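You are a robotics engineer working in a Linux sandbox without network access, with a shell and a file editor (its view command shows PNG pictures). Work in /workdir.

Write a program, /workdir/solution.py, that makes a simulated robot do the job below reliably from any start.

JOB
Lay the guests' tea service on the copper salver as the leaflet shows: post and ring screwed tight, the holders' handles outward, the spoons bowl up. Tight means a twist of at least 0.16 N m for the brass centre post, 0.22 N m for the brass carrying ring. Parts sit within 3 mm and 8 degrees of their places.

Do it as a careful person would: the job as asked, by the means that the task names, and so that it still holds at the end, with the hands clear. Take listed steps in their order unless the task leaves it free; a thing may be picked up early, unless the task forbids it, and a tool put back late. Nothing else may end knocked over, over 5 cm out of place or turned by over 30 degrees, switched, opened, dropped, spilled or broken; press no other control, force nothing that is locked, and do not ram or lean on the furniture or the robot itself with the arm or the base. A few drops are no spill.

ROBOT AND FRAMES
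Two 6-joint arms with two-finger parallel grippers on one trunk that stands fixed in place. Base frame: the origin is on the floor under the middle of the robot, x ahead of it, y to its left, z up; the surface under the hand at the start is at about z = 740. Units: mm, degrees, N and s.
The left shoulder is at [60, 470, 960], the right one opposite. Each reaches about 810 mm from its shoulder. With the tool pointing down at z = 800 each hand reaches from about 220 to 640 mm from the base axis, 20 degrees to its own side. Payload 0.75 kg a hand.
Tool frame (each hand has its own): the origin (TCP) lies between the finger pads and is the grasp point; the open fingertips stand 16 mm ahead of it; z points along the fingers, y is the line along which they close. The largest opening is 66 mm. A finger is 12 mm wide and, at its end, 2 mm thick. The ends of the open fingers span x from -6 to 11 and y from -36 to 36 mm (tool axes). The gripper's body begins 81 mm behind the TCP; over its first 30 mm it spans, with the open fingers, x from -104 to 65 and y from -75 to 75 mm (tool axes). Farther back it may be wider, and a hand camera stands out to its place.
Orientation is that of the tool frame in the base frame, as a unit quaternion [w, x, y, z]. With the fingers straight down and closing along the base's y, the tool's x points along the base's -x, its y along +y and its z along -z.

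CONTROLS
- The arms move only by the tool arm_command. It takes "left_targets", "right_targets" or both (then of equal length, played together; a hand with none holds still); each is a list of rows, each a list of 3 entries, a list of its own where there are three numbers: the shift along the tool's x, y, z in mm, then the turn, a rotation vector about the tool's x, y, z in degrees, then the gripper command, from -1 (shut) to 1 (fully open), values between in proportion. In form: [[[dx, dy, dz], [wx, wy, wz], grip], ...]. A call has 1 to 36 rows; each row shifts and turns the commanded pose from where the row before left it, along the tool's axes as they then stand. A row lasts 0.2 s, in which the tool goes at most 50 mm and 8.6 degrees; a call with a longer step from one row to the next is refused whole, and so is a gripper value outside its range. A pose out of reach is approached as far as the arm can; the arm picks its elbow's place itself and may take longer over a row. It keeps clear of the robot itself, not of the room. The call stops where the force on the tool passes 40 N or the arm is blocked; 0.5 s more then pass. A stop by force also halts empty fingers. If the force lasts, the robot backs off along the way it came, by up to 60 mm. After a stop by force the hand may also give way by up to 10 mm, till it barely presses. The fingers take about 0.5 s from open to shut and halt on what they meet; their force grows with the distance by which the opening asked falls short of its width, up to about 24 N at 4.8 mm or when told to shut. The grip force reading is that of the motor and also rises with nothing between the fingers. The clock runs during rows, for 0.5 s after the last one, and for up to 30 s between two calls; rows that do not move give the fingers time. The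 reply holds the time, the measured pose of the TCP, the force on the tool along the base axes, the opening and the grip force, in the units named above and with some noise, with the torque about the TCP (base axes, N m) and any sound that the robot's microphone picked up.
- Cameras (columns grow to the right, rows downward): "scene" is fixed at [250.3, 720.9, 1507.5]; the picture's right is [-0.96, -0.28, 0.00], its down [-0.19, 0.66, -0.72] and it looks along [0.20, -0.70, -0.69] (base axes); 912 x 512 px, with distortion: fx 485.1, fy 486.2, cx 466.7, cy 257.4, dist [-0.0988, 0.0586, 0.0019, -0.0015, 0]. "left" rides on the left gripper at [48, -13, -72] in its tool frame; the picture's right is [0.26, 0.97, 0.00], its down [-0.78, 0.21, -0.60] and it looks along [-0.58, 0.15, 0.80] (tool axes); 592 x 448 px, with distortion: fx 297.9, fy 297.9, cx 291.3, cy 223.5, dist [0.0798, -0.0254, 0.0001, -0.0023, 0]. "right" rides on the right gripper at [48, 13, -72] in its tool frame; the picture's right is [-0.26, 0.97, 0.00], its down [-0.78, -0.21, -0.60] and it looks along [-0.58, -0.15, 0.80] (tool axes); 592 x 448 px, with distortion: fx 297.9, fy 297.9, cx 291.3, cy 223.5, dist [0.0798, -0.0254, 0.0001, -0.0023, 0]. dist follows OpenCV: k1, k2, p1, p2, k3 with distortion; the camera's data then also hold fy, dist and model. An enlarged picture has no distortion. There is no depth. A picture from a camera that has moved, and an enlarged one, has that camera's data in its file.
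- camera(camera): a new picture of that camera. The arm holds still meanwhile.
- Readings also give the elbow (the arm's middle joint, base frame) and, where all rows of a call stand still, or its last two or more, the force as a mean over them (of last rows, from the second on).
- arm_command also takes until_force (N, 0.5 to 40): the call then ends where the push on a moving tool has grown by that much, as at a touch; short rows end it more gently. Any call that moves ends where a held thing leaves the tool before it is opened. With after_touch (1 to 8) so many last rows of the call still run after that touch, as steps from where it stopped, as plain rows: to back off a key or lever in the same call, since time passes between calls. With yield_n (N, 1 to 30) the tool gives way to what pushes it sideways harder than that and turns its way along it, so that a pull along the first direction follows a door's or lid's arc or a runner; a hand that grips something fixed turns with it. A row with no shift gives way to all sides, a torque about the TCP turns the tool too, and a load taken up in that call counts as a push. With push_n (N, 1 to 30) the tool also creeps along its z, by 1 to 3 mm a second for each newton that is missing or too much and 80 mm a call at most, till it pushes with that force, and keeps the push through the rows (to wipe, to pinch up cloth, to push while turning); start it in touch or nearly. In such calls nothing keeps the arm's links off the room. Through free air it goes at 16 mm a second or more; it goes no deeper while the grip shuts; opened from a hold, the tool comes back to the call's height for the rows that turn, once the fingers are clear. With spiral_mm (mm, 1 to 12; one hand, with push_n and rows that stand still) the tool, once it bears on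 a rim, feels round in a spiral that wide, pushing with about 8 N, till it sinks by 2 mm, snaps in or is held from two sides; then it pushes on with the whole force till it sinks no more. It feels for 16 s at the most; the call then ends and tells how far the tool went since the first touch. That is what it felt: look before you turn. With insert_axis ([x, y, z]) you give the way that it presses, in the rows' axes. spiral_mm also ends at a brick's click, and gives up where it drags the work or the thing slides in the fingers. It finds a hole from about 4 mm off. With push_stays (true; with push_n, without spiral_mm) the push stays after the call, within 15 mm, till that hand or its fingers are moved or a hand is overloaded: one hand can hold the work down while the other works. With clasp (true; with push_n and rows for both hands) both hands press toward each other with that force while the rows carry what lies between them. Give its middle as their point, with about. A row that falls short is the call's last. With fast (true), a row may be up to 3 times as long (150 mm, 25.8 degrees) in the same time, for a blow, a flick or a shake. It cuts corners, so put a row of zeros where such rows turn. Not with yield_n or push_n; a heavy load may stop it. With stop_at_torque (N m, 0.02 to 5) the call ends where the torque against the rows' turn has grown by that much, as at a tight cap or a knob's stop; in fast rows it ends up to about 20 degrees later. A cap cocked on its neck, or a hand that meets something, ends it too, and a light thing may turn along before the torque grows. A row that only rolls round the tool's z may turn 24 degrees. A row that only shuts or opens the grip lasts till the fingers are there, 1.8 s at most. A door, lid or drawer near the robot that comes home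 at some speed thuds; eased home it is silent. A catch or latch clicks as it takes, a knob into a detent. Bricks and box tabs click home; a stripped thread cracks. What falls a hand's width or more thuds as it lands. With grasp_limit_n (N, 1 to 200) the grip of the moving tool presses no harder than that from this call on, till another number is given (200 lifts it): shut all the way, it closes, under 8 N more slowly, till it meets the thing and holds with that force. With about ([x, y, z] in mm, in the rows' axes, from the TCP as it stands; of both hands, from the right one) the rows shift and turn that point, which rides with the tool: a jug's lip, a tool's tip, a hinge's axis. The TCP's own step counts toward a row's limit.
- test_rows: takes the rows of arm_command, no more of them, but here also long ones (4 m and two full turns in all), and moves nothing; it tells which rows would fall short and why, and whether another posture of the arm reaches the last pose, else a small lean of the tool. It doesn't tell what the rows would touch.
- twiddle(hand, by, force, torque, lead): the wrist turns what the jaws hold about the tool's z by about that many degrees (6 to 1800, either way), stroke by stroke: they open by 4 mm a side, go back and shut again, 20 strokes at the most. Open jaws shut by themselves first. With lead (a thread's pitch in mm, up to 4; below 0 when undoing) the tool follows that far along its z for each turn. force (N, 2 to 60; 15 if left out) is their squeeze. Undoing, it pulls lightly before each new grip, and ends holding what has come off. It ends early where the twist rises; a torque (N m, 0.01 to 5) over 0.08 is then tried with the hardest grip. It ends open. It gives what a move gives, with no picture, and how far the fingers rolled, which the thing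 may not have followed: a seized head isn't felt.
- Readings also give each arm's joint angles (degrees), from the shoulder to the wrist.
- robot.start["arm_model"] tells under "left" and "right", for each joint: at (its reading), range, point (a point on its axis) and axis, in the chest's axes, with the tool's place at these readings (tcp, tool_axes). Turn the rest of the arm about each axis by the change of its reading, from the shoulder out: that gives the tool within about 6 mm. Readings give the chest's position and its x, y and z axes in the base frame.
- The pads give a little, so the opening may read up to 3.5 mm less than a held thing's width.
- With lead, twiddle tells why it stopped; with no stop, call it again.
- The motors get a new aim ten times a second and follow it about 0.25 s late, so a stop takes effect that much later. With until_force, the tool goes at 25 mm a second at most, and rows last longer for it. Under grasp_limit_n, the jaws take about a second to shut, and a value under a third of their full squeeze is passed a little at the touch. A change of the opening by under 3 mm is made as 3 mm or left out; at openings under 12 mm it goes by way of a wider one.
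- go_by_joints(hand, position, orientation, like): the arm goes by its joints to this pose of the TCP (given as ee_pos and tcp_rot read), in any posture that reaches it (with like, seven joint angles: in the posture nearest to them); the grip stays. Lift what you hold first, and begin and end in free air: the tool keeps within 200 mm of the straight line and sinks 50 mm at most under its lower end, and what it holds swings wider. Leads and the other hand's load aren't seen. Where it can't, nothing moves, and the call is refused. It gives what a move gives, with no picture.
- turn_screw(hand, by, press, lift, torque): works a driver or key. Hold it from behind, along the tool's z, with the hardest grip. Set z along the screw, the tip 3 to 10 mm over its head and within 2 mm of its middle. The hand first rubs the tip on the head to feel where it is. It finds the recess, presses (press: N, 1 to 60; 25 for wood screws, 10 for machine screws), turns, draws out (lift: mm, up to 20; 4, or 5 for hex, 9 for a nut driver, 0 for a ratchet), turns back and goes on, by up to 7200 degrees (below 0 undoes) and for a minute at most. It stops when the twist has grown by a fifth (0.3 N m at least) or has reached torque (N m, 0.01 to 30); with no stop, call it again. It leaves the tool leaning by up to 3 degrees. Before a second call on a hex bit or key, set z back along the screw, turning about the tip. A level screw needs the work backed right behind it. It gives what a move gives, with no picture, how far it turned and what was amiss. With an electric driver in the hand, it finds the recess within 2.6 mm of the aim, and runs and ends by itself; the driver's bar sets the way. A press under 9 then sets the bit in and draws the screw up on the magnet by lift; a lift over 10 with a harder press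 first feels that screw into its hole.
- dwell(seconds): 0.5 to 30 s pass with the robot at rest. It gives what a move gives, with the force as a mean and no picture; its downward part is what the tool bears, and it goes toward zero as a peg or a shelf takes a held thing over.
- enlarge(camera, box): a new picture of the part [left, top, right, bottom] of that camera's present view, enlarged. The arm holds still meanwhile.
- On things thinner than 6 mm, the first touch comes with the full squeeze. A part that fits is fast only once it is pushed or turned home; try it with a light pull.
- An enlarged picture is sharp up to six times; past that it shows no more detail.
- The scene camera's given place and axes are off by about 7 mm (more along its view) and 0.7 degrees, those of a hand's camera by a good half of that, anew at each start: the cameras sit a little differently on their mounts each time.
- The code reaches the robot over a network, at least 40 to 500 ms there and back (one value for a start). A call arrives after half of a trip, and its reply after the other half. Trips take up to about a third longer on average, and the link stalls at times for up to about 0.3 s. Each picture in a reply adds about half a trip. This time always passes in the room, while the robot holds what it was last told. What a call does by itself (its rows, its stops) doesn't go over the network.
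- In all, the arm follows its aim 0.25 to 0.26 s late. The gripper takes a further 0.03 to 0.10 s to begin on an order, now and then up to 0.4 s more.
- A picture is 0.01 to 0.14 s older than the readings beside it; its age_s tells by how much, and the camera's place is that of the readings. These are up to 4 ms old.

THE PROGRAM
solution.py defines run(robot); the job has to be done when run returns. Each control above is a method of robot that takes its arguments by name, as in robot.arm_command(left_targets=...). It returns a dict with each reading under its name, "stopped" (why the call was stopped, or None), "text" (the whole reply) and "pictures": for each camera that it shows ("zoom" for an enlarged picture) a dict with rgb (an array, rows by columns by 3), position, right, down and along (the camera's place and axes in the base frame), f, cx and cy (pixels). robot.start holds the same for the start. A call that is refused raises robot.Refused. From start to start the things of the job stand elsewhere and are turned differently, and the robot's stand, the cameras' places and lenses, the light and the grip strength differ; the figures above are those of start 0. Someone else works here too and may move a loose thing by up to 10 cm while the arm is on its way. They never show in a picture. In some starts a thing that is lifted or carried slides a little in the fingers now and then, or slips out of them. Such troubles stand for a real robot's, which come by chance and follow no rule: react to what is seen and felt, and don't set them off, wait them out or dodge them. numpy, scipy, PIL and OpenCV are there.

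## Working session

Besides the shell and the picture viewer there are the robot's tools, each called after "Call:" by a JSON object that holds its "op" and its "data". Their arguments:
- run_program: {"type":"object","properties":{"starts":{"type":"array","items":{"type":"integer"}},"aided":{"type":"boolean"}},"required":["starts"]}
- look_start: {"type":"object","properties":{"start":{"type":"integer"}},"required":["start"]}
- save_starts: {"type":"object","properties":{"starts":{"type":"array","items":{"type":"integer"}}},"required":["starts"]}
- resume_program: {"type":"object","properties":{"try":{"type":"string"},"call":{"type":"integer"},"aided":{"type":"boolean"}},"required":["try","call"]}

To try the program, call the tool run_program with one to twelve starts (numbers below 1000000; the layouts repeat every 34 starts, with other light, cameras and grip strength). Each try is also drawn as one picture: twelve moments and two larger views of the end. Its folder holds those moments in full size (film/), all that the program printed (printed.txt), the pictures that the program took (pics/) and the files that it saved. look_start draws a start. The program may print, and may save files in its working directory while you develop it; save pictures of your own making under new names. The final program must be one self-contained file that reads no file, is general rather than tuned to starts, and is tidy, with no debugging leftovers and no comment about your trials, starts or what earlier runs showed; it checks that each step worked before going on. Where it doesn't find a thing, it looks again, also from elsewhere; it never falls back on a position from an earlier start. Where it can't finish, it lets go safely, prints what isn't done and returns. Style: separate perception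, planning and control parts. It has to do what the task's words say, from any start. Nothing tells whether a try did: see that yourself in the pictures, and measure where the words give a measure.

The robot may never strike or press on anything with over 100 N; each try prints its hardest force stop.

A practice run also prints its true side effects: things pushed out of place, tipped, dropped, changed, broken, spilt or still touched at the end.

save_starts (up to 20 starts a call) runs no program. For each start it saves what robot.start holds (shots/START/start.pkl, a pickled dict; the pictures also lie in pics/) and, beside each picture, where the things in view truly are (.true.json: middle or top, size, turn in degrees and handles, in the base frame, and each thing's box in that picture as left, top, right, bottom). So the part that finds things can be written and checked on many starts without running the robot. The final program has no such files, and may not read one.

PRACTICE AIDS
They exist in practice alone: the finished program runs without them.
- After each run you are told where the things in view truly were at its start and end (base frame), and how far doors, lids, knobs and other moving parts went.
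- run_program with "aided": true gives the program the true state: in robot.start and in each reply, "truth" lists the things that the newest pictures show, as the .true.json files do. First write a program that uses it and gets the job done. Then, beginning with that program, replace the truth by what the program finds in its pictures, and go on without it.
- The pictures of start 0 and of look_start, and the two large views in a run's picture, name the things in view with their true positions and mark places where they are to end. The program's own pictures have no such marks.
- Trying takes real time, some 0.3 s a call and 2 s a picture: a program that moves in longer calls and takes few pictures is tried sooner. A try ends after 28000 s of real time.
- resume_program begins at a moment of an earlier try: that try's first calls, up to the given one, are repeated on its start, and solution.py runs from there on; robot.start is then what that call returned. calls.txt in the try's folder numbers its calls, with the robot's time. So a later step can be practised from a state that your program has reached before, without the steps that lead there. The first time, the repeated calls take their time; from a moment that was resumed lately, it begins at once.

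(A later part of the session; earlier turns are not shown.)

View /workdir/v/m.png

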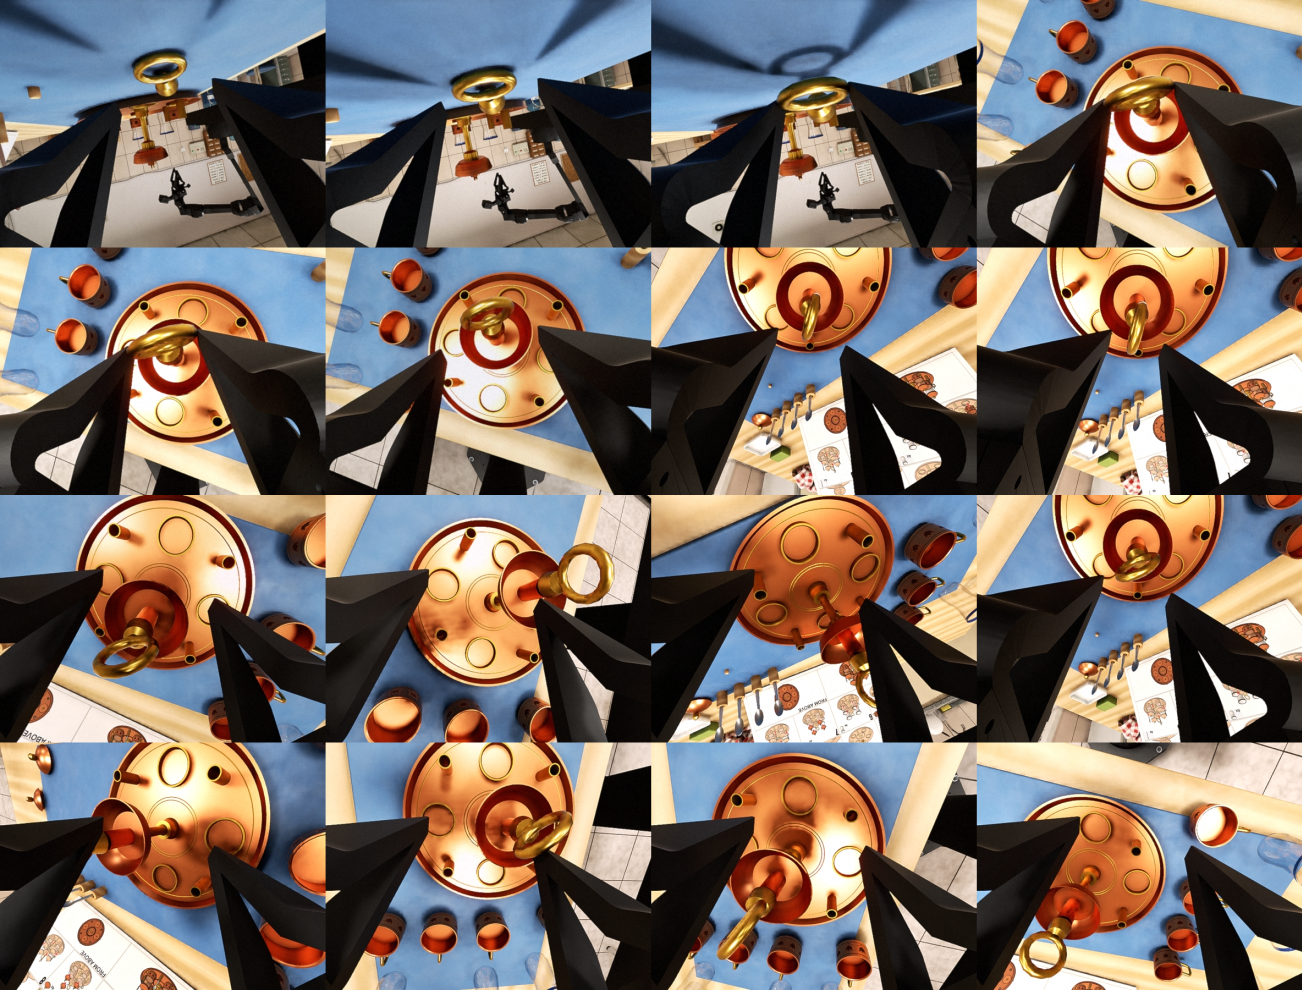

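```bash
cd /workdir && cat src/c_perception.py | sed -n 1,420p
```

```text
# ======================================================================================================================
# Perception
# ======================================================================================================================

RANDOM = np.random.default_rng(0)
DIRECTIONS = 8          # edge directions that the response maps tell apart
TEMPLATE_SIZE = 64
TOLL = 15               # the response that clutter gives by chance, which mustn't add up over many views


class View:
    """One undistorted picture of a hand's camera. `mount` and `camera` are filled in by the calibration.

    `beside` tells of the other hand, where that is in the picture: its name, its tool's pose and its opening.
    """

    def __init__(self, hand, picture, joints, opening):
        self.hand, self.joints, self.opening = hand, joints, opening
        self.focal, self.centre = float(picture["f"]), np.array([picture["cx"], picture["cy"]], np.float32)
        self.size = np.array(picture["rgb"].shape[1::-1])
        image = cv2.GaussianBlur(picture["rgb"].astype(np.float32), (0, 0), 0.6)
        red, green, blue = cv2.split(image)
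        total = red + green + blue + 40
        self.features = cv2.merge([np.sqrt(total / 3 - 5) * 0.094, (blue - red) / total * 1.5, (green - red) / total * 2.5])
        self.mount = self.camera = self.maps = self.salver_due = self.beside = None

    @property
    def tool(self):
        return self.camera @ inverse(self.mount)

    def project(self, points):
        return self.focal * points[..., :2] / np.maximum(points[..., 2:], 1) + self.centre

    def sees(self, points):
        """Whether points of the camera's frame are in the picture and not behind a finger or the other hand."""
        pixels = self.project(points)
        seen = (points[:, 2] > 20) & np.all((pixels > 5) & (pixels < self.size - 6), 1)
        seen[seen] = ~fingers_hide(carry(self.mount, points[seen]), self.mount[:3, 3], self.opening, 0.9)
        if self.beside:
            hand, tool, opening = self.beside
            back = inverse(tool) @ self.camera
            behind, eye = carry(back, points[seen]), back[:3, 3]
            seen[seen] = ~(fingers_hide(behind, eye, opening, 2) | GRIPPER_BODY[hand].hides(behind, eye, 4))
        return seen

    def visible_edges(self, shape, pose, others=(), pixels_apart=4.0):
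        """The edge samples in view of a shape at a pose in the camera's frame, behind others (shape, pose)."""
        eye = inverse(pose)[:3, 3]
        return self.shown(shape.edges(eye, pixels_apart * norm(eye - shape.centre) / self.focal), pose, others)

    def shown(self, samples, pose, others):
        samples = samples[self.sees(carry(pose, samples[:, :3]))]
        for other, other_pose in others:
            back = inverse(other_pose)
            samples = samples[~other.hides(carry(back @ pose, samples[:, :3]), back[:3, 3])]
        return samples

    def nearest_edges(self, pixels, along, spread):
        """For each pixel, how far across its direction the most likely edge lies, and how clear that edge is."""
        across = np.column_stack([along[:, 1], -along[:, 0]])
        reach = np.ceil(2.5 * spread) + 2
        offsets = np.arange(-reach, reach + 0.1, 0.5)
        taps = (pixels[:, None, None] + offsets[:, None, None] * across[:, None, None]
                + np.array([-1.5, 0, 1.5])[:, None] * along[:, None, None]).reshape(len(pixels), -1, 2)
        profile = cv2.remap(self.features, taps.astype(np.float32), None, cv2.INTER_LINEAR,
                            borderMode=cv2.BORDER_REPLICATE).reshape(len(pixels), -1, 3, 3).mean(2)
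        slope, offsets = norm(profile[:, 2:] - profile[:, :-2]), offsets[2:-2]
        before, here, after = slope[:, :-2], slope[:, 1:-1], slope[:, 2:]
        merit = ((here >= after) & (here > before)) * here / (here + 0.06) * np.exp(-0.5 * (offsets / spread) ** 2)
        best = np.arange(len(pixels)), merit.argmax(1)
        before, here, after = before[best], here[best], after[best]
        distance = offsets[best[1]] + 0.25 * (before - after) / np.minimum(before - 2 * here + after, -1e-9)
        found = merit[best] > 0
        return np.where(found, distance, 0), found * here ** 2 / (here ** 2 + 0.04 ** 2)

    def misfit(self, samples, pose, spread):
        """Each sample's distance to its edge in the picture, the edge's clarity and the distance's rate of change."""
        points, tangents = carry(pose, samples[:, :3]), samples[:, 3:6] @ pose[:3, :3].T
        slant = points[:, :2] / points[:, 2:]
        along = unit(tangents[:, :2] - slant * tangents[:, 2:])
        distance, clarity = self.nearest_edges(self.project(points), along, spread)
        rate = np.column_stack([along[:, 1], -along[:, 0], along[:, 0] * slant[:, 1] - along[:, 1] * slant[:, 0]])
        rate = (rate * self.focal / points[:, 2:]) @ pose[:3, :3]
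        return distance, clarity, np.hstack([rate, np.cross(samples[:, :3], rate)])

    def response_maps(self):
        """For each direction, by how many per cent an edge near each pixel beats chance; zero on the fingers."""
        if self.maps is None:
            gx, gy = (cv2.Sobel(self.features, cv2.CV_32F, dx, 1 - dx) / 8 for dx in (1, 0))
            xx, yy, xy = (cv2.GaussianBlur(product.sum(2), (0, 0), 0.9) for product in (gx * gx, gy * gy, gx * gy))
            power, angle = np.hypot(xx - yy, 2 * xy), np.arctan2(2 * xy, xx - yy)
            strength = power / (power + 0.015 ** 2) * power / (xx + yy + 1e-9)
            maps = np.array([cv2.GaussianBlur(cv2.dilate(strength * np.maximum(-np.cos(angle - double), 0) ** 2,
                                                         np.ones((3, 3))), (0, 0), 1.3) for double in circle(DIRECTIONS)])
            maps -= 0.15 + 0.6 * cv2.blur(maps.mean(0), (15, 15))
            columns, rows = np.meshgrid(*(np.linspace(0, size - 1, size // 6) for size in self.size))
            rays = np.column_stack([(np.column_stack([columns.ravel(), rows.ravel()]) - self.centre) / self.focal,
                                    np.ones(rows.size)])
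            clear = self.sees(300 * rays).reshape(rows.shape) if self.mount is not None else np.ones(rows.shape)
            self.maps = (100 * maps * (cv2.resize(clear.astype(np.float32), tuple(self.size.tolist())) > 0.9)).astype(np.int8)
            self.maps[:, [0, -1]] = self.maps[:, :, [0, -1]] = 0
        return self.maps

    def discount(self, shape, pose):
        """Takes the edges of a known shape at a pose out of the response maps."""
        pose, known = inverse(self.camera) @ pose, np.zeros(self.size[::-1], np.uint8)
        if self.sees(carry(pose, shape.rims[::9, :3])).any():
            columns, rows = self.project(carry(pose, self.visible_edges(shape, pose, (), 1.5)[:, :3])).round().astype(int).T
            known[rows, columns] = 1
            known = cv2.dilate(known, np.ones((5, 5), np.uint8)) > 0
            self.response_maps()[:, known] = np.minimum(self.response_maps()[:, known], TOLL)

    def response(self, samples, poses, toll=0):
        """The mean response of edge samples (one set, or a set for each pose) at poses in the camera's frame.

        Each sample that is in view pays a `toll`.
        """
        samples, poses = samples.astype(np.float32, copy=False), poses.astype(np.float32)
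        points = poses[:, :3, :3] @ np.swapaxes(samples[..., :3], -1, -2) + poses[:, :3, 3:]
        tangents = poses[:, :3, :3] @ np.swapaxes(samples[..., 3:6], -1, -2)
        depth = np.maximum(points[:, 2], 1)
        x, y = points[:, 0] / depth, points[:, 1] / depth
        angle = np.arctan2(tangents[:, 1] - y * tangents[:, 2], tangents[:, 0] - x * tangents[:, 2])
        width, height = self.size.tolist()
        index = ((angle * (DIRECTIONS / np.pi) + (DIRECTIONS + 0.5)).astype(np.int32) % DIRECTIONS * height
                 + np.clip(y * self.focal + (self.centre[1] + 0.5), 0, height - 1).astype(np.int32)) * width
        index += np.clip(x * self.focal + (self.centre[0] + 0.5), 0, width - 1).astype(np.int32)
        responses = self.response_maps().ravel()[index]
        return np.sum((responses - np.int8(toll) * (responses != 0)) * samples[..., 6], 1) / (100 * samples[..., 6].sum(-1))


def fit(edges_at, poses_of, start, mean, information, spreads):
    """Gauss-Newton on the distances between modelled and pictured edges, with a normal prior on the parameters.

    poses_of(parameters) lists poses in a camera's frame; edges_at(poses) lists the view and the edge samples of each.
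    Returns the parameters, their information matrix, and the matches: for each pose, the weights of the matched and of
    the visible samples, and the sum of their responses.
    """
    state, nudges = start.copy(), np.vstack([np.zeros(len(start)), 1e-5 * np.eye(len(start))])
    for spread in spreads:
        terms = edges_at(poses_of(state))
        for _ in range(2):
            total, pull, matches = information.copy(), information @ (mean - state), []
            for (view, samples), poses in zip(terms, poses_of(state + nudges)):
                if len(samples) < 4:
                    matches.append((0.0, 0.0, 0.0))
                    continue
                distance, clarity, rate = view.misfit(samples, poses[0], spread)
                weight = samples[:, 6] * clarity / (1 + (distance / (0.8 * spread)) ** 2) ** 2
                weight *= min(1, 130 / (weight.sum() + 1e-9)) / spread ** 2
                rate = rate @ to_step(inverse(poses[0]) @ poses[1:]).T / 1e-5
                total += rate.T @ (rate * weight[:, None])
                pull += rate.T @ (weight * distance)
                response = view.response(samples, poses[:1])[0] if spread == 1 else 0
                visible = samples[:, 6].sum()
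                matches.append((samples[:, 6] @ (clarity * (np.abs(distance) < 1)), visible, visible * response))
            state = state + np.linalg.solve(total, pull)
    return state, total, np.array(matches)


NO_MATCHES = np.zeros((1, 3))


def support(matches):
    """The share of the visible edge samples that lie on edges of the pictures; low where few are visible."""
    matched, visible, _ = np.reshape(matches, (-1, 3)).sum(0)
    return matched / (visible + 4)


def presence(matches):
    """How surely a fitted thing is there: about 1 if it is, even in a blurred picture, and under 0.5 by chance."""
    matched, visible, responded = np.reshape(matches, (-1, 3)).sum(0)
    return (matched + responded) / (visible + 12)


def explore(score, mean, spread, count, keep):
    """A random search about the mean, which then narrows; returns the best few parameter sets."""
    draws = mean + np.vstack([np.zeros(len(mean)), RANDOM.normal(size=(count, len(mean))) @ spread.T])
    best = draws[np.argsort(-np.concatenate([score(part) for part in np.array_split(draws, count // 5000 + 1)]))[:16]]
    for scale in (0.3, 0.15, 0.07, 0.03):
        draws = best[:, None] + scale * RANDOM.normal(size=(len(best), 40, len(mean))) @ spread.T
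        draws[:, 0] = best
        scores = score(draws.reshape(-1, len(mean))).reshape(len(best), -1)
        best = draws[np.arange(len(best)), scores.argmax(1)]
    return best[np.argsort(-scores.max(1))[:keep]]


def carry_samples(pose, samples, weight):
    return np.column_stack([carry(pose, samples[:, :3]), samples[:, 3:6] @ pose[:3, :3].T, weight * samples[:, 6]])


def thinned(samples, count):
    return samples[np.linspace(0, len(samples) - 1, count).astype(int)]


class Calibration:
    """A Kalman filter over both arms' joint offsets, give and camera mounts, and the places of mat and salver."""

    ARM = {"left": 0, "right": 16}
    ARM_SPREAD = np.r_[np.array([1.5, 1, 1.5, 3, 1.5, 3.5]) * DEG, np.array([0.15, 0.3, 0.7, 0.7]) * DEG,
                       4, 4, 4, np.full(3, 0.5 * DEG)]
    VIEW_SPREAD = np.r_[0.7, 0.7, 0.7, np.full(3, 0.13 * DEG)]      # what is left unexplained in a single view
    RIDER_WEIGHT = 0.4          # of the edges of a thing on the salver, whose place there is less sure

    def __init__(self):
        self.state = np.r_[np.zeros(32), 460, 120, 0, 0, 0, 0]
        self.covariance = np.diag(np.r_[self.ARM_SPREAD, self.ARM_SPREAD, 70, 80, 3 * DEG, 0.5, 0.5, 0.3 * DEG] ** 2)

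    def joint_errors(self, hand, joints, state=None):
        """By how much the true joint angles exceed the readings."""
        own = (self.state if state is None else state)[..., self.ARM[hand]:]
        errors = own[..., :6] + 0 * joints
        errors[..., 1:5] += own[..., 6:10] * weight_torques(hand, joints)[..., 1:5]
        return errors

    def mount(self, hand, state=None):
        return CAMERA_MOUNT[hand] @ to_pose((self.state if state is None else state)[..., self.ARM[hand]:][..., 10:16])

    def mat(self, state=None):
        state = self.state if state is None else state
        return shift(state[..., 32], state[..., 33], MAT_Z) @ turn(Z, state[..., 34])

    def salver(self, state=None):
        state = self.state if state is None else state
        return self.mat(state) @ shift(state[..., 35], state[..., 36]) @ turn(Z, state[..., 37])

    def camera(self, view, state):
        tool = tool_pose(view.hand, view.joints + self.joint_errors(view.hand, view.joints, state))
        return tool @ self.mount(view.hand, state) @ to_pose(state[..., 38:])

    def doubts(self, pushed=0.0, shaken=None):
        """The spreads to add to the state's, followed by those of a single view.

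        They are wider where the salver may have been `pushed` so far, or where the arm of a `shaken` hand is mistrusted.
        """
        spreads = np.r_[np.zeros(35), pushed, pushed, min(pushed / 150, 9 * DEG), self.VIEW_SPREAD * (2 if shaken else 1)]
        if shaken:
            spreads[self.ARM[shaken]:][:10] = 0.2 * self.ARM_SPREAD[:10]
        return spreads

    def loosen_salver(self, distance):
        self.covariance = self.covariance + np.diag(self.doubts(distance)[:38] ** 2)

    def loosen_mat(self, distance):
        self.covariance[32:35, 32:35] += np.diag([distance, distance, distance / 400]) ** 2

    def push_salver(self, motion):
        self.state[35:37] += (motion @ self.mat()[:3, :3])[:2]
        self.loosen_salver(norm(motion) / 4)

    def fit_mount(self, view):
        """Finds where the camera sits on the hand, from the outline of the open, empty fingers."""
        outline = thinned(fingers_shape(view.opening).rims[:, [0, 1, 2, 3, 4, 5, 13]], 130)

        def poses_of(state):
            return [inverse(self.mount(view.hand, state))]

        start, = explore(lambda states: view.response(outline, poses_of(states)[0]), self.state,
                         1.2 * np.linalg.cholesky(self.covariance), 4000, 1)
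        state, information, matches = fit(lambda poses: [(view, outline)], poses_of, start, self.state,
                                          np.linalg.inv(self.covariance), (3, 2, 1, 1))
        view.maps = None
        if support(matches) > 0.6:
            self.state, self.covariance = state, np.linalg.inv(information)
        return support(matches) > 0.6

    def locate(self, view, things, held=None):
        """Finds the view's camera from the mat, the salver and what sits on it, and learns from it.

        Returns whether they were seen. Where the fit is poor, the arm is mistrusted, and then the salver's place.
        """
        view.mount, view.camera = self.mount(view.hand), self.camera(view, np.r_[self.state, np.zeros(6)])

        def poses_of(state):
            back = inverse(self.camera(view, state))
            return [back @ self.salver(state), back @ self.mat(state)]

        def edges_at(poses):
            bodies = [(SALVER, poses[0])] + [(thing.kind.shape, poses[0] @ inverse(self.salver()) @ thing.pose)
                                             for thing in things if thing.place is not None]
            riding = len(bodies)
            bodies += [(thing.kind.shape, poses[1] @ inverse(self.mat()) @ thing.pose) for thing in things if thing.place is None]
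            bodies += [(held[0].shape, inverse(view.mount) @ held[1])] if held else []
            samples = [carry_samples(inverse(poses[0]) @ pose, view.visible_edges(shape, pose, bodies[:i] + bodies[i + 1:], 7),
                                     self.RIDER_WEIGHT if i else 1) for i, (shape, pose) in enumerate(bodies[:riding])]
            return [(view, np.vstack(samples)), (view, view.visible_edges(MAT, poses[1], bodies, 7))]

        state, information, matches = self.fit_view(view, poses_of, edges_at, self.doubts())
        view.salver_due = matches[0, 1]
        if support(matches) < 0.68 and matches[:, 1].sum() > 80:
            other = self.fit_view(view, poses_of, edges_at, self.doubts(shaken=view.hand))
            if support(other[2]) > support(matches) + 0.03:
                state, information, matches = other
        for pushed, gain in ((8, 0.04), (25, 0.08), (55, 0.08)):
            if view.salver_due > 60 and support(matches[0]) < 0.5:
                other = self.fit_view(view, poses_of, edges_at, self.doubts(pushed))
                if (support(other[2][0]) > support(matches[0]) + gain and presence(other[2][0]) > 0.7 + gain
                        and other[2][0, 0] > 12 * pushed ** 0.5):
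                    state, information, matches = other
        if presence(matches) < 0.6 or matches[:, 0].sum() < 10 or matches[0, 1] > 60 and presence(matches[0]) < 0.66:
            return False
        self.state, self.covariance = state[:38], np.linalg.inv(information)[:38, :38]
        view.mount, view.camera = self.mount(view.hand), self.camera(view, state)
        return True

    def fit_view(self, view, poses_of, edges_at, doubts):
        """Fits the state to a view, with a search first where the doubt calls for one. Returns what `fit` does."""
        mean, covariance = np.r_[self.state, np.zeros(6)], np.pad(self.covariance, (0, 6)) + np.diag(doubts ** 2)
        spread, expected = np.linalg.cholesky(covariance), [samples for _, samples in edges_at(poses_of(mean))]
        salver_doubt, doubt = (norm(view.project(carry(guesses @ inverse(pose), 200 * UP)).std(0)) for guesses, pose
                               in zip(poses_of(mean + RANDOM.normal(size=(60, 44)) @ spread.T), poses_of(mean)))
        widest, starts, spreads = max(doubt, salver_doubt * (len(expected[0]) > 20)), [mean], (3, 1.7, 1)
        if widest > 4.5:
            outlines = [thinned(samples if len(samples) > 20 and doubt < 25 else shape.edges(inverse(pose)[:3, 3], 4), 70)
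                        for samples, shape, pose in zip(expected, (SALVER, MAT), poses_of(mean))]
            starts += list(explore(lambda states: sum(map(view.response, outlines, poses_of(states))), mean, 1.2 * spread,
                                   int(np.clip(10 * widest ** 2, 2000, 40000)), 2))
            spreads = (4, 3, 2, 1.4, 1)
        state, information, matches = max((fit(edges_at, poses_of, start, mean, np.linalg.inv(covariance), spreads)
                                           for start in starts), key=lambda result: result[2][:, 0].sum() * support(result[2]))
        matches[:, ::2] *= doubt < 6 or matches[:, 0].sum() > 100
        return state, information, matches


class Thing:
    """A part that has been found. `place` numbers where on the salver it sits, once it does."""

    def __init__(self, kind, pose):
        self.kind, self.pose, self.place, self.tight = kind, pose, None, False

    @property
    def middle(self):
        return carry(self.pose, self.kind.shape.centre)

    @property
    def socketed(self):
        """Whether it is a spoon that stands in a tube or a stand."""
        return self.kind is SPOON and tilt_of(self.pose) < 20 * DEG


class World:
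    """What is known of the table, and the views that show it as it now is. A thing in a hand isn't among its things."""

    def __init__(self):
        self.calibration, self.things, self.views = Calibration(), [], []

    def locate(self, view, held=None):
        """Finds the view's camera. What was measured against the mat or the salver follows their better estimates."""
        mat, salver = self.calibration.mat(), self.calibration.salver()
        seen = self.calibration.locate(view, self.things, held)
        with_mat, with_salver = self.calibration.mat() @ inverse(mat), self.calibration.salver() @ inverse(salver)
        for thing in self.things:
            thing.pose = (with_mat if thing.place is None else with_salver) @ thing.pose
        for earlier in self.views:
            earlier.camera = with_mat @ earlier.camera
        return seen

    def on_salver(self, thing):
        return norm(thing.middle[:2] - self.calibration.salver()[:2, 3]) < SALVER_RADIUS

    def push_salver(self, motion):
        """Takes note that the salver has been slid, with all that is on it."""
        for thing in list(filter(self.on_salver, self.things)):
            thing.pose = shift(*motion) @ thing.pose
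        self.calibration.push_salver(motion)
        self.views.clear()

    def of_kind(self, kind):
        return [thing for thing in self.things if thing.kind is kind]

    def others(self, thing):
        return [other for other in self.things if other is not thing]

    def missing(self):
        return [kind for kind in KINDS if len(self.of_kind(kind)) < kind.count]

    def at_place(self, kind, place):
        return next((thing for thing in self.of_kind(kind) if thing.place == place), None)

    def movable(self):
        """The things that aren't screwed down, or clamped by the ring."""
        clamped = any(ring.tight for ring in self.of_kind(RING))
        return [thing for thing in self.things if not (thing.tight or clamped and thing.kind is DISH)]

    def cover_of(self, thing):
        """The topmost glass or lid that is stacked on a thing, or None."""
        above = [other for other in self.others(thing) if other.kind in (GLASS, LID)
                 and norm(other.pose[:2, 3] - thing.pose[:2, 3]) < 12 and other.pose[2, 3] > thing.pose[2, 3] + 5]
        return max(above, key=lambda other: other.pose[2, 3], default=None)

    def sockets(self):
        """The poses of the salver's tubes and of the stands."""
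        return np.vstack([self.calibration.salver() @ TUBES, self.calibration.mat() @ STANDS])

    def empty_sockets(self):
        return [pose for pose in self.sockets()
                if all(norm(thing.pose[:2, 3] - pose[:2, 3]) > 12 for thing in self.things if thing.socketed)]

    def place_of(self, thing, slack=1.0):
        """The number of the place on the salver that the thing's pose fits, or None; `slack` scales the tolerances.

        A thing on the stud, on the pin or in a tube is guided by that, so it only has to be about there.
        """
        kind = thing.kind
        slack *= 1 if kind in (HOLDER, GLASS, LID) else 2.2
        waist, rise = (20 if kind is SPOON else kind.height / 2) * UP, THREAD_DEPTH * (kind in TIGHT and not thing.tight)
        for place, pose in enumerate(self.calibration.salver() @ LAYOUT[kind]):
            local = inverse(pose) @ thing.pose
            x, y, z = carry(local, waist) - waist
            askew = np.hypot(tilt_of(local) / 6.5, yaw_of(local) * (kind is HOLDER) / 5.5) / DEG
            if max(np.hypot(x, y) / 2.2, -z / 6, (z - rise) / 3.2, askew) < slack:
                return place
        return None

    def beyond_mat(self, points):
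        """How far points lie outside the mat along its x and y; negative inside."""
        local = carry(inverse(self.calibration.mat()), points)[..., :2]
        return np.maximum(MAT_EXTENT[0] - local, local - MAT_EXTENT[1])
```

```bash
cd /workdir && cat src/c_perception.py | sed -n 420,900p
```

```text
        return np.maximum(MAT_EXTENT[0] - local, local - MAT_EXTENT[1])

    def level(self, points):
        """The height of the table, the mat or the salver's floor under the points."""
        on_salver = norm(points[..., :2] - self.calibration.salver()[:2, 3]) < SALVER_RADIUS
        return np.where(self.beyond_mat(points).max(-1) < 0, MAT_Z + SALVER_FLOOR * on_salver, TABLE_Z)

    def bodies(self, without=None):
        """The shapes and poses of all that is known, but for one thing."""
        return ([(other.kind.shape, other.pose) for other in self.others(without)]
                + [(SALVER, self.calibration.salver()), (MAT, self.calibration.mat())])

    def occluders(self, view, thing=None):
        return [(shape, inverse(view.camera) @ pose) for shape, pose in self.bodies(thing)]


def fit_thing(world, views, kind, pose, spread, thing=None, search=0, frame=None, slack=0.0):
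    """Fits a thing's pose to the views. `spread` is the doubt about its shift and turn in a frame, or about its middle.

    With `search`, so many random poses are tried first; with `slack`, each camera may be that far off to the sides.
    A spoon's hollow may face either way. Returns the pose and the matches.
    """
    frame = shift(*carry(pose, kind.shape.centre)) if frame is None else frame
    backs, others = [inverse(view.camera) for view in views], [world.occluders(view, thing) for view in views]

    def poses_of(state, guess):
        moved = frame @ to_pose(state[..., :6]) @ (inverse(frame) @ guess)
        return [shift(*state[..., 6 + 2 * i:8 + 2 * i].T) @ back @ moved for i, back in enumerate(backs)]

    def edges_at(poses):
        return [(view, view.visible_edges(kind.shape, seen, hiding)) for view, seen, hiding in zip(views, poses, others)]

    spread = np.r_[spread, np.full(2 * len(views) * bool(slack), slack)]
    zero, fits = np.zeros(len(spread)), []
    for guess in (pose, pose @ turn(Z, np.pi))[:1 + (kind is SPOON)]:
        starts, poses = [zero], functools.partial(poses_of, guess=guess)
        if search:
            outlines = [thinned(kind.shape.edges(inverse(seen)[:3, 3], 2), TEMPLATE_SIZE) for seen in poses(zero)]
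            starts += list(explore(lambda states: sum(map(View.response, views, outlines, poses(states))), zero,
                                   np.diag(spread), search, 2))
        for start in starts:
            state, _, matches = fit(edges_at, poses, start, zero, np.diag(spread ** -2), (3, 2, 1.3, 1))
            fits.append((support(matches) - 0.004 * np.sum((state / spread) ** 2),
                         frame @ to_pose(state[:6]) @ inverse(frame) @ guess, matches))
    return max(fits, key=lambda result: result[0])[1:]


def templates(kind, eyes):
    """Sets of edge samples of the kind for viewpoints in its own frame, from a table by direction."""
    towards = unit(eyes - kind.shape.centre)
    keys = (np.round(np.arccos(np.clip(towards[:, 2], -1, 1)) / (10 * DEG)).astype(int) * 24
            + np.round(np.arctan2(towards[:, 1], towards[:, 0]) / (15 * DEG)).astype(int) % 24)
    present, index = np.unique(keys, return_inverse=True)
    for key in set(present.tolist()) - set(kind.templates):
        eye = carry(turn(Z, key % 24 * 15 * DEG) @ turn(Y, key // 24 * 10 * DEG), 300 * UP) + kind.shape.centre
        samples = kind.shape.edges(eye, EDGE_SPACING)
        share = np.cumsum(samples[:, 6]) / samples[:, 6].sum()
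        kind.templates[key] = samples[np.searchsorted(share, (np.arange(TEMPLATE_SIZE) + 0.5) / TEMPLATE_SIZE)]
        kind.templates[key][:, 6] = 1
    return np.array([kind.templates[key] for key in present.tolist()], np.float32), index


def evidence(views, kind, poses, stride=1):
    """How well the views bear out the kind at each of the poses, from every stride-th sample of its templates."""
    total, middles = np.zeros(len(poses)), carry(poses, kind.shape.centre)
    for view in views:
        back = inverse(view.camera)
        ahead = carry(back, middles)
        pixels = view.project(ahead)
        chosen = np.flatnonzero((ahead[:, 2] > 40) & (norm(ahead) < 480) & np.all((pixels > 0) & (pixels < view.size), 1))
        for part in np.array_split(chosen, len(chosen) // 8000 + 1) if len(chosen) else ():
            eyes = np.einsum("nji,nj->ni", poses[part, :3, :3], view.camera[:3, 3] - poses[part, :3, 3])
            table, index = templates(kind, eyes)
            nearness = np.minimum(1, 300 / norm(ahead[part]))
            total[part] += view.response(table[:, ::stride][index], back @ poses[part], TOLL) * nearness
    return total


def rest_turns(kind, lean):
    """The orientations in which a thing of the kind may rest with that lean."""
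    if lean % 180 == 0:
        return turn(Z, circle(12)[:6] if kind.period == np.pi else np.zeros(1)) @ turn(X, lean * DEG)
    spins = (np.pi / 2 + np.array([-0.9, 0.9]) * np.pi / 2) if kind is HOLDER else np.zeros(1)
    heading, spin = grid(circle(30), spins)
    return turn(Z, heading) @ turn(X, lean * DEG) @ turn(Z, spin)


def stood(kind, turns, spots, levels):
    """Poses with the given orientations, their middles over the spots and their lowest points at the levels."""
    middle, lowest = carry(turns, kind.shape.centre), carry(turns, kind.hull)[..., 2].min(-1)
    return shift(spots[:, 0, None] - middle[:, 0], spots[:, 1, None] - middle[:, 1], levels[:, None] - lowest) @ turns


def rest_poses(world, kind, lean, spots):
    """The poses in which a loose thing may rest over the spots, also propped on the mat's edge."""
    turns = rest_turns(kind, lean)
    poses = [stood(kind, turns, spots, world.level(spots))]
    beyond, mat = world.beyond_mat(spots), world.calibration.mat()
    outward = np.sign(carry(inverse(mat), spots)[:, :2])
    for axis, side, prop in itertools.product((X, Y), (-1, 1), (12 * DEG, 24 * DEG)):
        near = spots[(np.abs(beyond[:, axis] - 12) < 22) & (beyond[:, 1 - axis] < 15) & (outward[:, axis] == side)]
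        tipped = turned_about(np.zeros(3), np.cross(UP, mat[:3, axis] * side) * prop) @ turns
        poses.append(stood(kind, tipped, near, np.full(len(near), TABLE_Z)))
    return np.concatenate([group.reshape(-1, 4, 4) for group in poses])


def settled(world, kind, pose):
    """The pose set exactly into a rest on flat ground if it is close to one, else None."""
    lean = min(kind.rests, key=lambda rest: abs(rest * DEG - tilt_of(pose))) * DEG
    middle = carry(pose, kind.shape.centre)
    rest = turned_about(middle, unit(np.cross(UP, pose[:3, 2])) * (lean - tilt_of(pose))) @ pose
    if kind.period == np.pi and np.sin(lean) > 0.5:
        rest = rest @ turn(Z, -np.arctan(rest[2, 0] / rest[2, 1]))
    points = carry(rest, kind.hull)
    gaps = points[:, 2] - world.level(points)
    flat = np.ptp(world.level(np.vstack([points[gaps < gaps.min() + 0.5].mean(0), middle]))) == 0
    return shift(z=-gaps.min()) @ rest if flat and abs(lean - tilt_of(pose)) < 5 * DEG and -9 < gaps.min() < 4 else None


LOOSE_SPREAD = (4, 4, 3, 6 * DEG, 6 * DEG, 12 * DEG)
RESTING_SPREAD = (4, 4, 0.4, 0.4 * DEG, 0.4 * DEG, 12 * DEG)
BRASS = np.array([0, -0.67, 0.8])        # the blend of a view's features that is high for yellow and low for red
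VIEW_SLACK = 1.0                # by how much the views of a survey disagree
SEEN, ABSENT = 0.6, 0.42        # the presence from which a known thing counts as seen, and that under which it is gone


def handle_shown(view, pose, others):
    """For each spin of a holder at a pose in the camera's frame, how much of its handle shows as a bar of brass.

    A second row tells how much of it would be in view.
    """
    samples = view.shown(HANDLES, pose, others + [(HOLDER_CUP, pose)])
    if not len(samples):
        return np.zeros((2, len(HANDLE_SPINS)))
    points = carry(pose, samples[:, :3])
    across = unit(np.cross(points, samples[:, 3:6] @ pose[:3, :3].T))
    offsets = np.array([-1.4, 0, 1.4, -5.5, -4.8, -4.2, 4.2, 4.8, 5.5])
    taps = view.project(points[:, None] + offsets[:, None] * across[:, None]).astype(np.float32)
    bar, *sides = cv2.remap(view.features, taps, None, cv2.INTER_LINEAR).reshape(-1, 3, 3, 3).mean(2).swapaxes(0, 1)
    contrasts = bar - sides
    merits = np.min([(bar @ BRASS + 0.05) / 0.05, *((contrasts @ BRASS + 0.03) / 0.04), *((norm(contrasts) - 0.08) / 0.15)], 0)
    return np.array([np.bincount(samples[:, 7].astype(int), share * samples[:, 6], len(HANDLE_SPINS))
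                     for share in (np.clip(merits, -0.3, 1), 1)])


def fit_oriented(world, views, kind, pose, spread, thing, search=0, slack=0.0):
    """As fit_thing, but an upright holder is turned to where the views show its handle.

    A known one is rather not turned by much, and all the less where its handle is out of view.
    """
    if kind is not HOLDER or tilt_of(pose) > 40 * DEG:
        return fit_thing(world, views, kind, pose, spread, thing, search, slack=slack)
    pose = fit_thing(world, views, kind, pose, (*spread[:5], 0.3 * DEG), thing, search, slack=slack)[0]
    scores, in_view = sum(handle_shown(view, inverse(view.camera) @ pose, world.occluders(view, thing)) for view in views)
    scores += bool(thing) * (0.5 + 0.4 * (len(views) - in_view[0])) * np.exp(-0.5 * (HANDLE_SPINS / (15 * DEG)) ** 2)
    turned = pose @ turn(Z, HANDLE_SPINS[scores.argmax()])
    return fit_thing(world, views, kind, turned, (*spread[:5], 2 * DEG), thing, slack=slack)


def preferring(likely, others, margin, merit=support):
    """The best of the likely fits, unless the matches of one of the others have more merit by the margin."""
    merits = [merit(matches) + margin for _, matches in likely] + [merit(matches) for _, matches in others]
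    return (likely + others)[np.argmax(merits)]


def refine(world, views, kind, pose, thing=None):
    """Fits a loose thing near the pose, as resting flat if the views allow it. Returns the pose and its matches."""
    merits = {view: view.sees(carry(inverse(view.camera) @ pose, kind.skin[::10])).mean()
              * (1 - norm(view.camera[:3, 3] - pose[:3, 3]) / 600) for view in views}
    views = sorted((view for view in views if merits[view] > max(0.08, 0.5 * max(merits.values()))), key=merits.get)[-3:]
    if not views:
        return pose, NO_MATCHES
    slack = VIEW_SLACK * (len(views) > 1)
    free = fit_oriented(world, views, kind, pose, LOOSE_SPREAD, thing, 300, slack)
    near, former = settled(world, kind, free[0]), settled(world, kind, pose) if thing else None
    resting = [fit_oriented(world, views, kind, rest, RESTING_SPREAD, thing, search, slack)
               for rest, search in ((near, 0), (former, 300)) if rest is not None]
    sunk = near is not None and near[2, 3] > free[0][2, 3] + 2
    return preferring(resting, [free], 0.15 if sunk or former is not None else 0.06)


def overlaps(kind, pose, thing):
    """Whether a thing of the kind at the pose would take up another one's room."""
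    inner = kind.shape.centre + 0.7 * (kind.skin[::4] - kind.shape.centre)
    points = carry(inverse(thing.pose) @ pose, inner)
    return np.mean(np.all(points @ thing.kind.faces[:, :3].T + thing.kind.faces[:, 3] < 0, 1)) > 0.12


def busy_spots(world, views, low, high, step=4.0):
    """The spots of a region of the mat's frame that no view shows to be bare and that some view shows at all."""
    x, y = grid(np.arange(low[0], high[0], step), np.arange(low[1], high[1], step))
    spots = carry(world.calibration.mat(), np.column_stack([x, y, np.full(len(x), 8.0)]))
    bare, shown = np.zeros(len(spots), bool), np.zeros(len(spots), bool)
    for view in views:
        maps, ahead = view.response_maps(), carry(inverse(view.camera), spots)
        to_edge = cv2.distanceTransform(((maps.max(0) < 30) & maps.any(0)).astype(np.uint8), cv2.DIST_L2, 3)
        column, row = np.clip(view.project(ahead), 0, view.size - 1).astype(int).T
        seen = maps[:, row, column].any(0) & (ahead[:, 2] > 40) & (norm(ahead) < 480)
        bare |= seen & (to_edge[row, column] * ahead[:, 2] / view.focal > 30)
        shown |= seen
    return spots[shown & ~bare]


def distinctness(world, views, kind, pose):
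    """How well the edges of a thing at the pose stand out from clutter; nothing for a glass without its blue band."""
    responses, weights, tints = [0.0], [1.0], [[-1.0]]
    for view in views:
        seen = inverse(view.camera) @ pose
        samples = view.visible_edges(kind.shape, seen, world.occluders(view), 2)
        if norm(seen[:3, 3]) < 450 and len(samples) > 20:
            band = carry(seen, GLASS_BAND)
            columns, rows = view.project(band[view.sees(band)]).round().astype(int).T
            responses, weights = responses + [view.response(samples, seen[None])[0]], weights + [samples[:, 6].sum()]
            tints.append(np.max([view.features[rows + i, columns + j, 1] for i, j in zip(*grid(*[np.arange(-1, 2)] * 2))], 0))
    return np.average(responses, weights=weights) * (kind is not GLASS or np.percentile(np.concatenate(tints), 88) > 0.03)


def detect(world, views, kind, lean, spots, least):
    """Adds to the world the things of the kind with that lean which the views show, while some are missing.

    Their support and distinctness have to add up to the `least`.
    """
    for thing in world.things:
        if thing.place is None and thing.kind is not SPOON:
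            spots = spots[norm(spots[:, :2] - thing.middle[:2]) > 0.75 * thing.kind.hull[:, 1].max() + 4]
    if not len(spots) or len(world.of_kind(kind)) >= kind.count:
        return
    poses = rest_poses(world, kind, lean, spots)
    poses = poses[np.argsort(-evidence(views, kind, poses, 6))[:max(3000, len(poses) // 40)]]
    scores = evidence(views, kind, poses)
    candidates = []
    for _ in range(kind.count - len(world.of_kind(kind)) + 4):
        if not len(poses) or scores.max() < 0.03:
            break
        pose = poses[scores.argmax()]
        apart = norm(carry(poses, kind.shape.centre) - carry(pose, kind.shape.centre)) > 14
        poses, scores = poses[apart], scores[apart]
        pose, matches = refine(world, views, kind, pose)
        if support(matches) > 0.45 * least and matches[:, 0].sum() > 25:
            candidates.append((support(matches) + distinctness(world, views, kind, pose), pose))
    for merit, pose in sorted(candidates, key=lambda candidate: -candidate[0]):
        if (merit > least and len(world.of_kind(kind)) < kind.count
                and not any(overlaps(kind, pose, thing) for thing in world.things)):
            world.things.append(Thing(kind, pose))
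            for view in views:
                view.discount(kind.shape, pose)


def fit_spoon(world, views, pose, thing=None):
    """Fits a spoon that stands in a stand or a tube near the pose, however it leans. Returns the pose and its matches."""
    socket = min(world.sockets(), key=lambda socket: norm(socket[:2, 3] - pose[:2, 3]))
    if norm(socket[:2, 3] - pose[:2, 3]) > 12:
        return pose, NO_MATCHES
    fits = []
    for spins in [[yaw_of(pose)]] * bool(thing) + [circle(24)[:12]]:
        lean, heading, spin = grid(np.array([0, 4 * DEG]), circle(6), spins)
        poses = shift(*socket[:3, 3]) @ turn(Z, heading) @ turn(X, lean) @ turn(Z, spin - heading)
        fits.append(fit_thing(world, views, SPOON, poses[evidence(views, SPOON, poses).argmax()],
                              (0.8, 0.8, 0.5, 2.5 * DEG, 2.5 * DEG, 10 * DEG), thing, 300, shift(*socket[:3, 3] + 20 * UP)))
    return preferring(fits[:1], fits[1:], 0.1)


def fit_seated(world, views, kind, pose, thing=None):
    """Fits a thing that stands near the pose, in or on another one; as sitting level if the views allow it.

    Returns its pose and the matches.
    """
    if kind is SPOON:
        return fit_spoon(world, views, pose, thing)
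    if kind.period == np.pi and not thing:
        spun = pose @ turn(Z, circle(72)[:36])
        pose = spun[evidence(views, kind, spun).argmax()]
    free = fit_oriented(world, views, kind, pose, (2, 2, 3, 3 * DEG, 3 * DEG, 6 * DEG), thing, 300)
    height = MAT_Z + LAYOUT[kind][0, 2, 3]
    rests = [shift(*carry(near, kind.height / 2 * UP)[:2], height) @ turn(Z, yaw_of(near)) for near in (free[0], pose)
             if kind not in TIGHT and tilt_of(near) < 7 * DEG and abs(near[2, 3] - height) < 4]
    return preferring([fit_oriented(world, views, kind, rest, RESTING_SPREAD, thing, 300) for rest in rests], [free], 0.12)


def measure(world, views, thing):
    """Corrects the pose of a known thing, if the views show it there. Returns the matches."""
    if thing.place is not None or thing.socketed:
        pose, matches = fit_seated(world, views, thing.kind, thing.pose, thing)
    else:
        pose, matches = refine(world, views, thing.kind, thing.pose, thing)
    if presence(matches) > SEEN:
        thing.pose = pose
    return matches


def vanished(world, view):
    """The known things of which the view should show a good part, and that aren't there."""
    gone = []
    for thing in world.movable():
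        pose = inverse(view.camera) @ thing.pose
        if norm(pose[:3, 3]) < 330 and view.sees(carry(pose, thing.kind.skin[::10])).mean() > 0.6:
            samples = view.visible_edges(thing.kind.shape, pose, world.occluders(view, thing))
            if samples[:, 6].sum() > 60:
                distance, clarity, _ = view.misfit(samples, pose, 2.0)
                if samples[:, 6] @ (clarity * (np.abs(distance) < 2)) < 0.5 * samples[:, 6].sum():
                    fitted = fit_thing(world, [view], thing.kind, thing.pose, LOOSE_SPREAD, thing, 300)
                    gone += [thing] * int(presence(fitted[1]) < ABSENT)
    return gone


USUAL_RESTS = ((HOLDER, 0), (DISH, 0), (LID, 0), (GLASS, 0), (POST, 0), (RING, 0), (RING, 99), (GLASS, 86))


def recognise(world, low, high, least, anyhow):
    """Adds the missing things that the world's views show in a region of the mat's frame; `least` is as for detect.

    With `anyhow`, they may also be on the salver, or lie in a way that only a fall brings about.
    """
    salver, spots = world.calibration.salver(), busy_spots(world, world.views, low, high)
    for view, (shape, pose) in itertools.product(world.views, world.bodies()):
        view.discount(shape, pose)
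    seats = [(SPOON, socket) for socket in world.empty_sockets() if anyhow or norm((socket - salver)[:2, 3]) > SALVER_RADIUS]
    seats += [(kind, pose) for kind in KINDS[:-1] if anyhow
              for place, pose in enumerate(salver @ LAYOUT[kind]) if not world.at_place(kind, place)]
    fits = [(kind, *fit_seated(world, world.views, kind, seat)) for kind, seat in seats if kind in world.missing()]
    for kind, pose, matches in sorted(fits, key=lambda fitted: -presence(fitted[2])):
        if kind in world.missing() and presence(matches) > (0.76 if anyhow else SEEN):
            world.things.append(Thing(kind, pose))
            world.things[-1].place = world.place_of(world.things[-1])
    x, y, _ = carry(inverse(world.calibration.mat()), spots).T
    pictured = (x > LEAFLET_FOOT - 8) & (y > LEAFLET_SPAN[0]) & (y < LEAFLET_SPAN[1] - 75)
    spots = spots[~pictured & (anyhow | (norm(spots[:, :2] - salver[:2, 3]) > SALVER_RADIUS + 8))]
    unusual = tuple((kind, lean) for kind in KINDS for lean in kind.rests if (kind, lean) not in USUAL_RESTS + ((SPOON, 0),))
    for kind, lean in USUAL_RESTS + unusual * anyhow:
        detect(world, world.views, kind, lean, spots, least)


HELD_SPREAD = (2.5, 0.8, 2, 3 * DEG, 5 * DEG, 5 * DEG)
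EDGE_ON_SPREAD = (0.2, 0.8, 0.2, 3 * DEG, 0.1 * DEG, 2 * DEG)       # a hand's own camera can't tell how a spoon swings
SPOON_SLIPS = (0, -8, -16)      # along its handle, whose edges would fit anywhere
SPOON_IN_VIEW = 60              # the weight of edges that show, unless the fingers hide the handle


def fit_held(world, views, kind, in_hand):
    """The pose in the tool's frame of a thing between the fingers, near the given one; None if it isn't seen there.

    The first of the views is that of the hand itself.
    """
    def from_aside(matches):
        return presence(matches[len(views) > 1:])

    tool, opening, edge_on = views[0].tool, views[0].opening, kind is SPOON and len(views) == 1
    spread = np.array(EDGE_ON_SPREAD if edge_on else HELD_SPREAD)
    guesses = tool @ in_hand @ shift(z=SPOON_SLIPS if kind is SPOON and not edge_on else [0])
    for looseness, search in ((1, 300), (2.2, 3000), (5, 10000)):
        expected, *slipped = (fit_thing(world, views, kind, guess, looseness * spread, search=search, frame=tool)
                              for guess in guesses)
        pose, matches = preferring([expected], slipped, 0.04, from_aside)
        if edge_on and matches[0, 1] < SPOON_IN_VIEW:
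            break
        width, middle = pinch(carry(inverse(tool) @ pose, kind.fine_skin), opening + 8)
        seen = min(presence(matches), from_aside(matches)) > SEEN + 0.04 * looseness
        if seen and abs(width - opening) < 5 and abs(middle) < 3:
            return inverse(tool) @ pose
    return None
```

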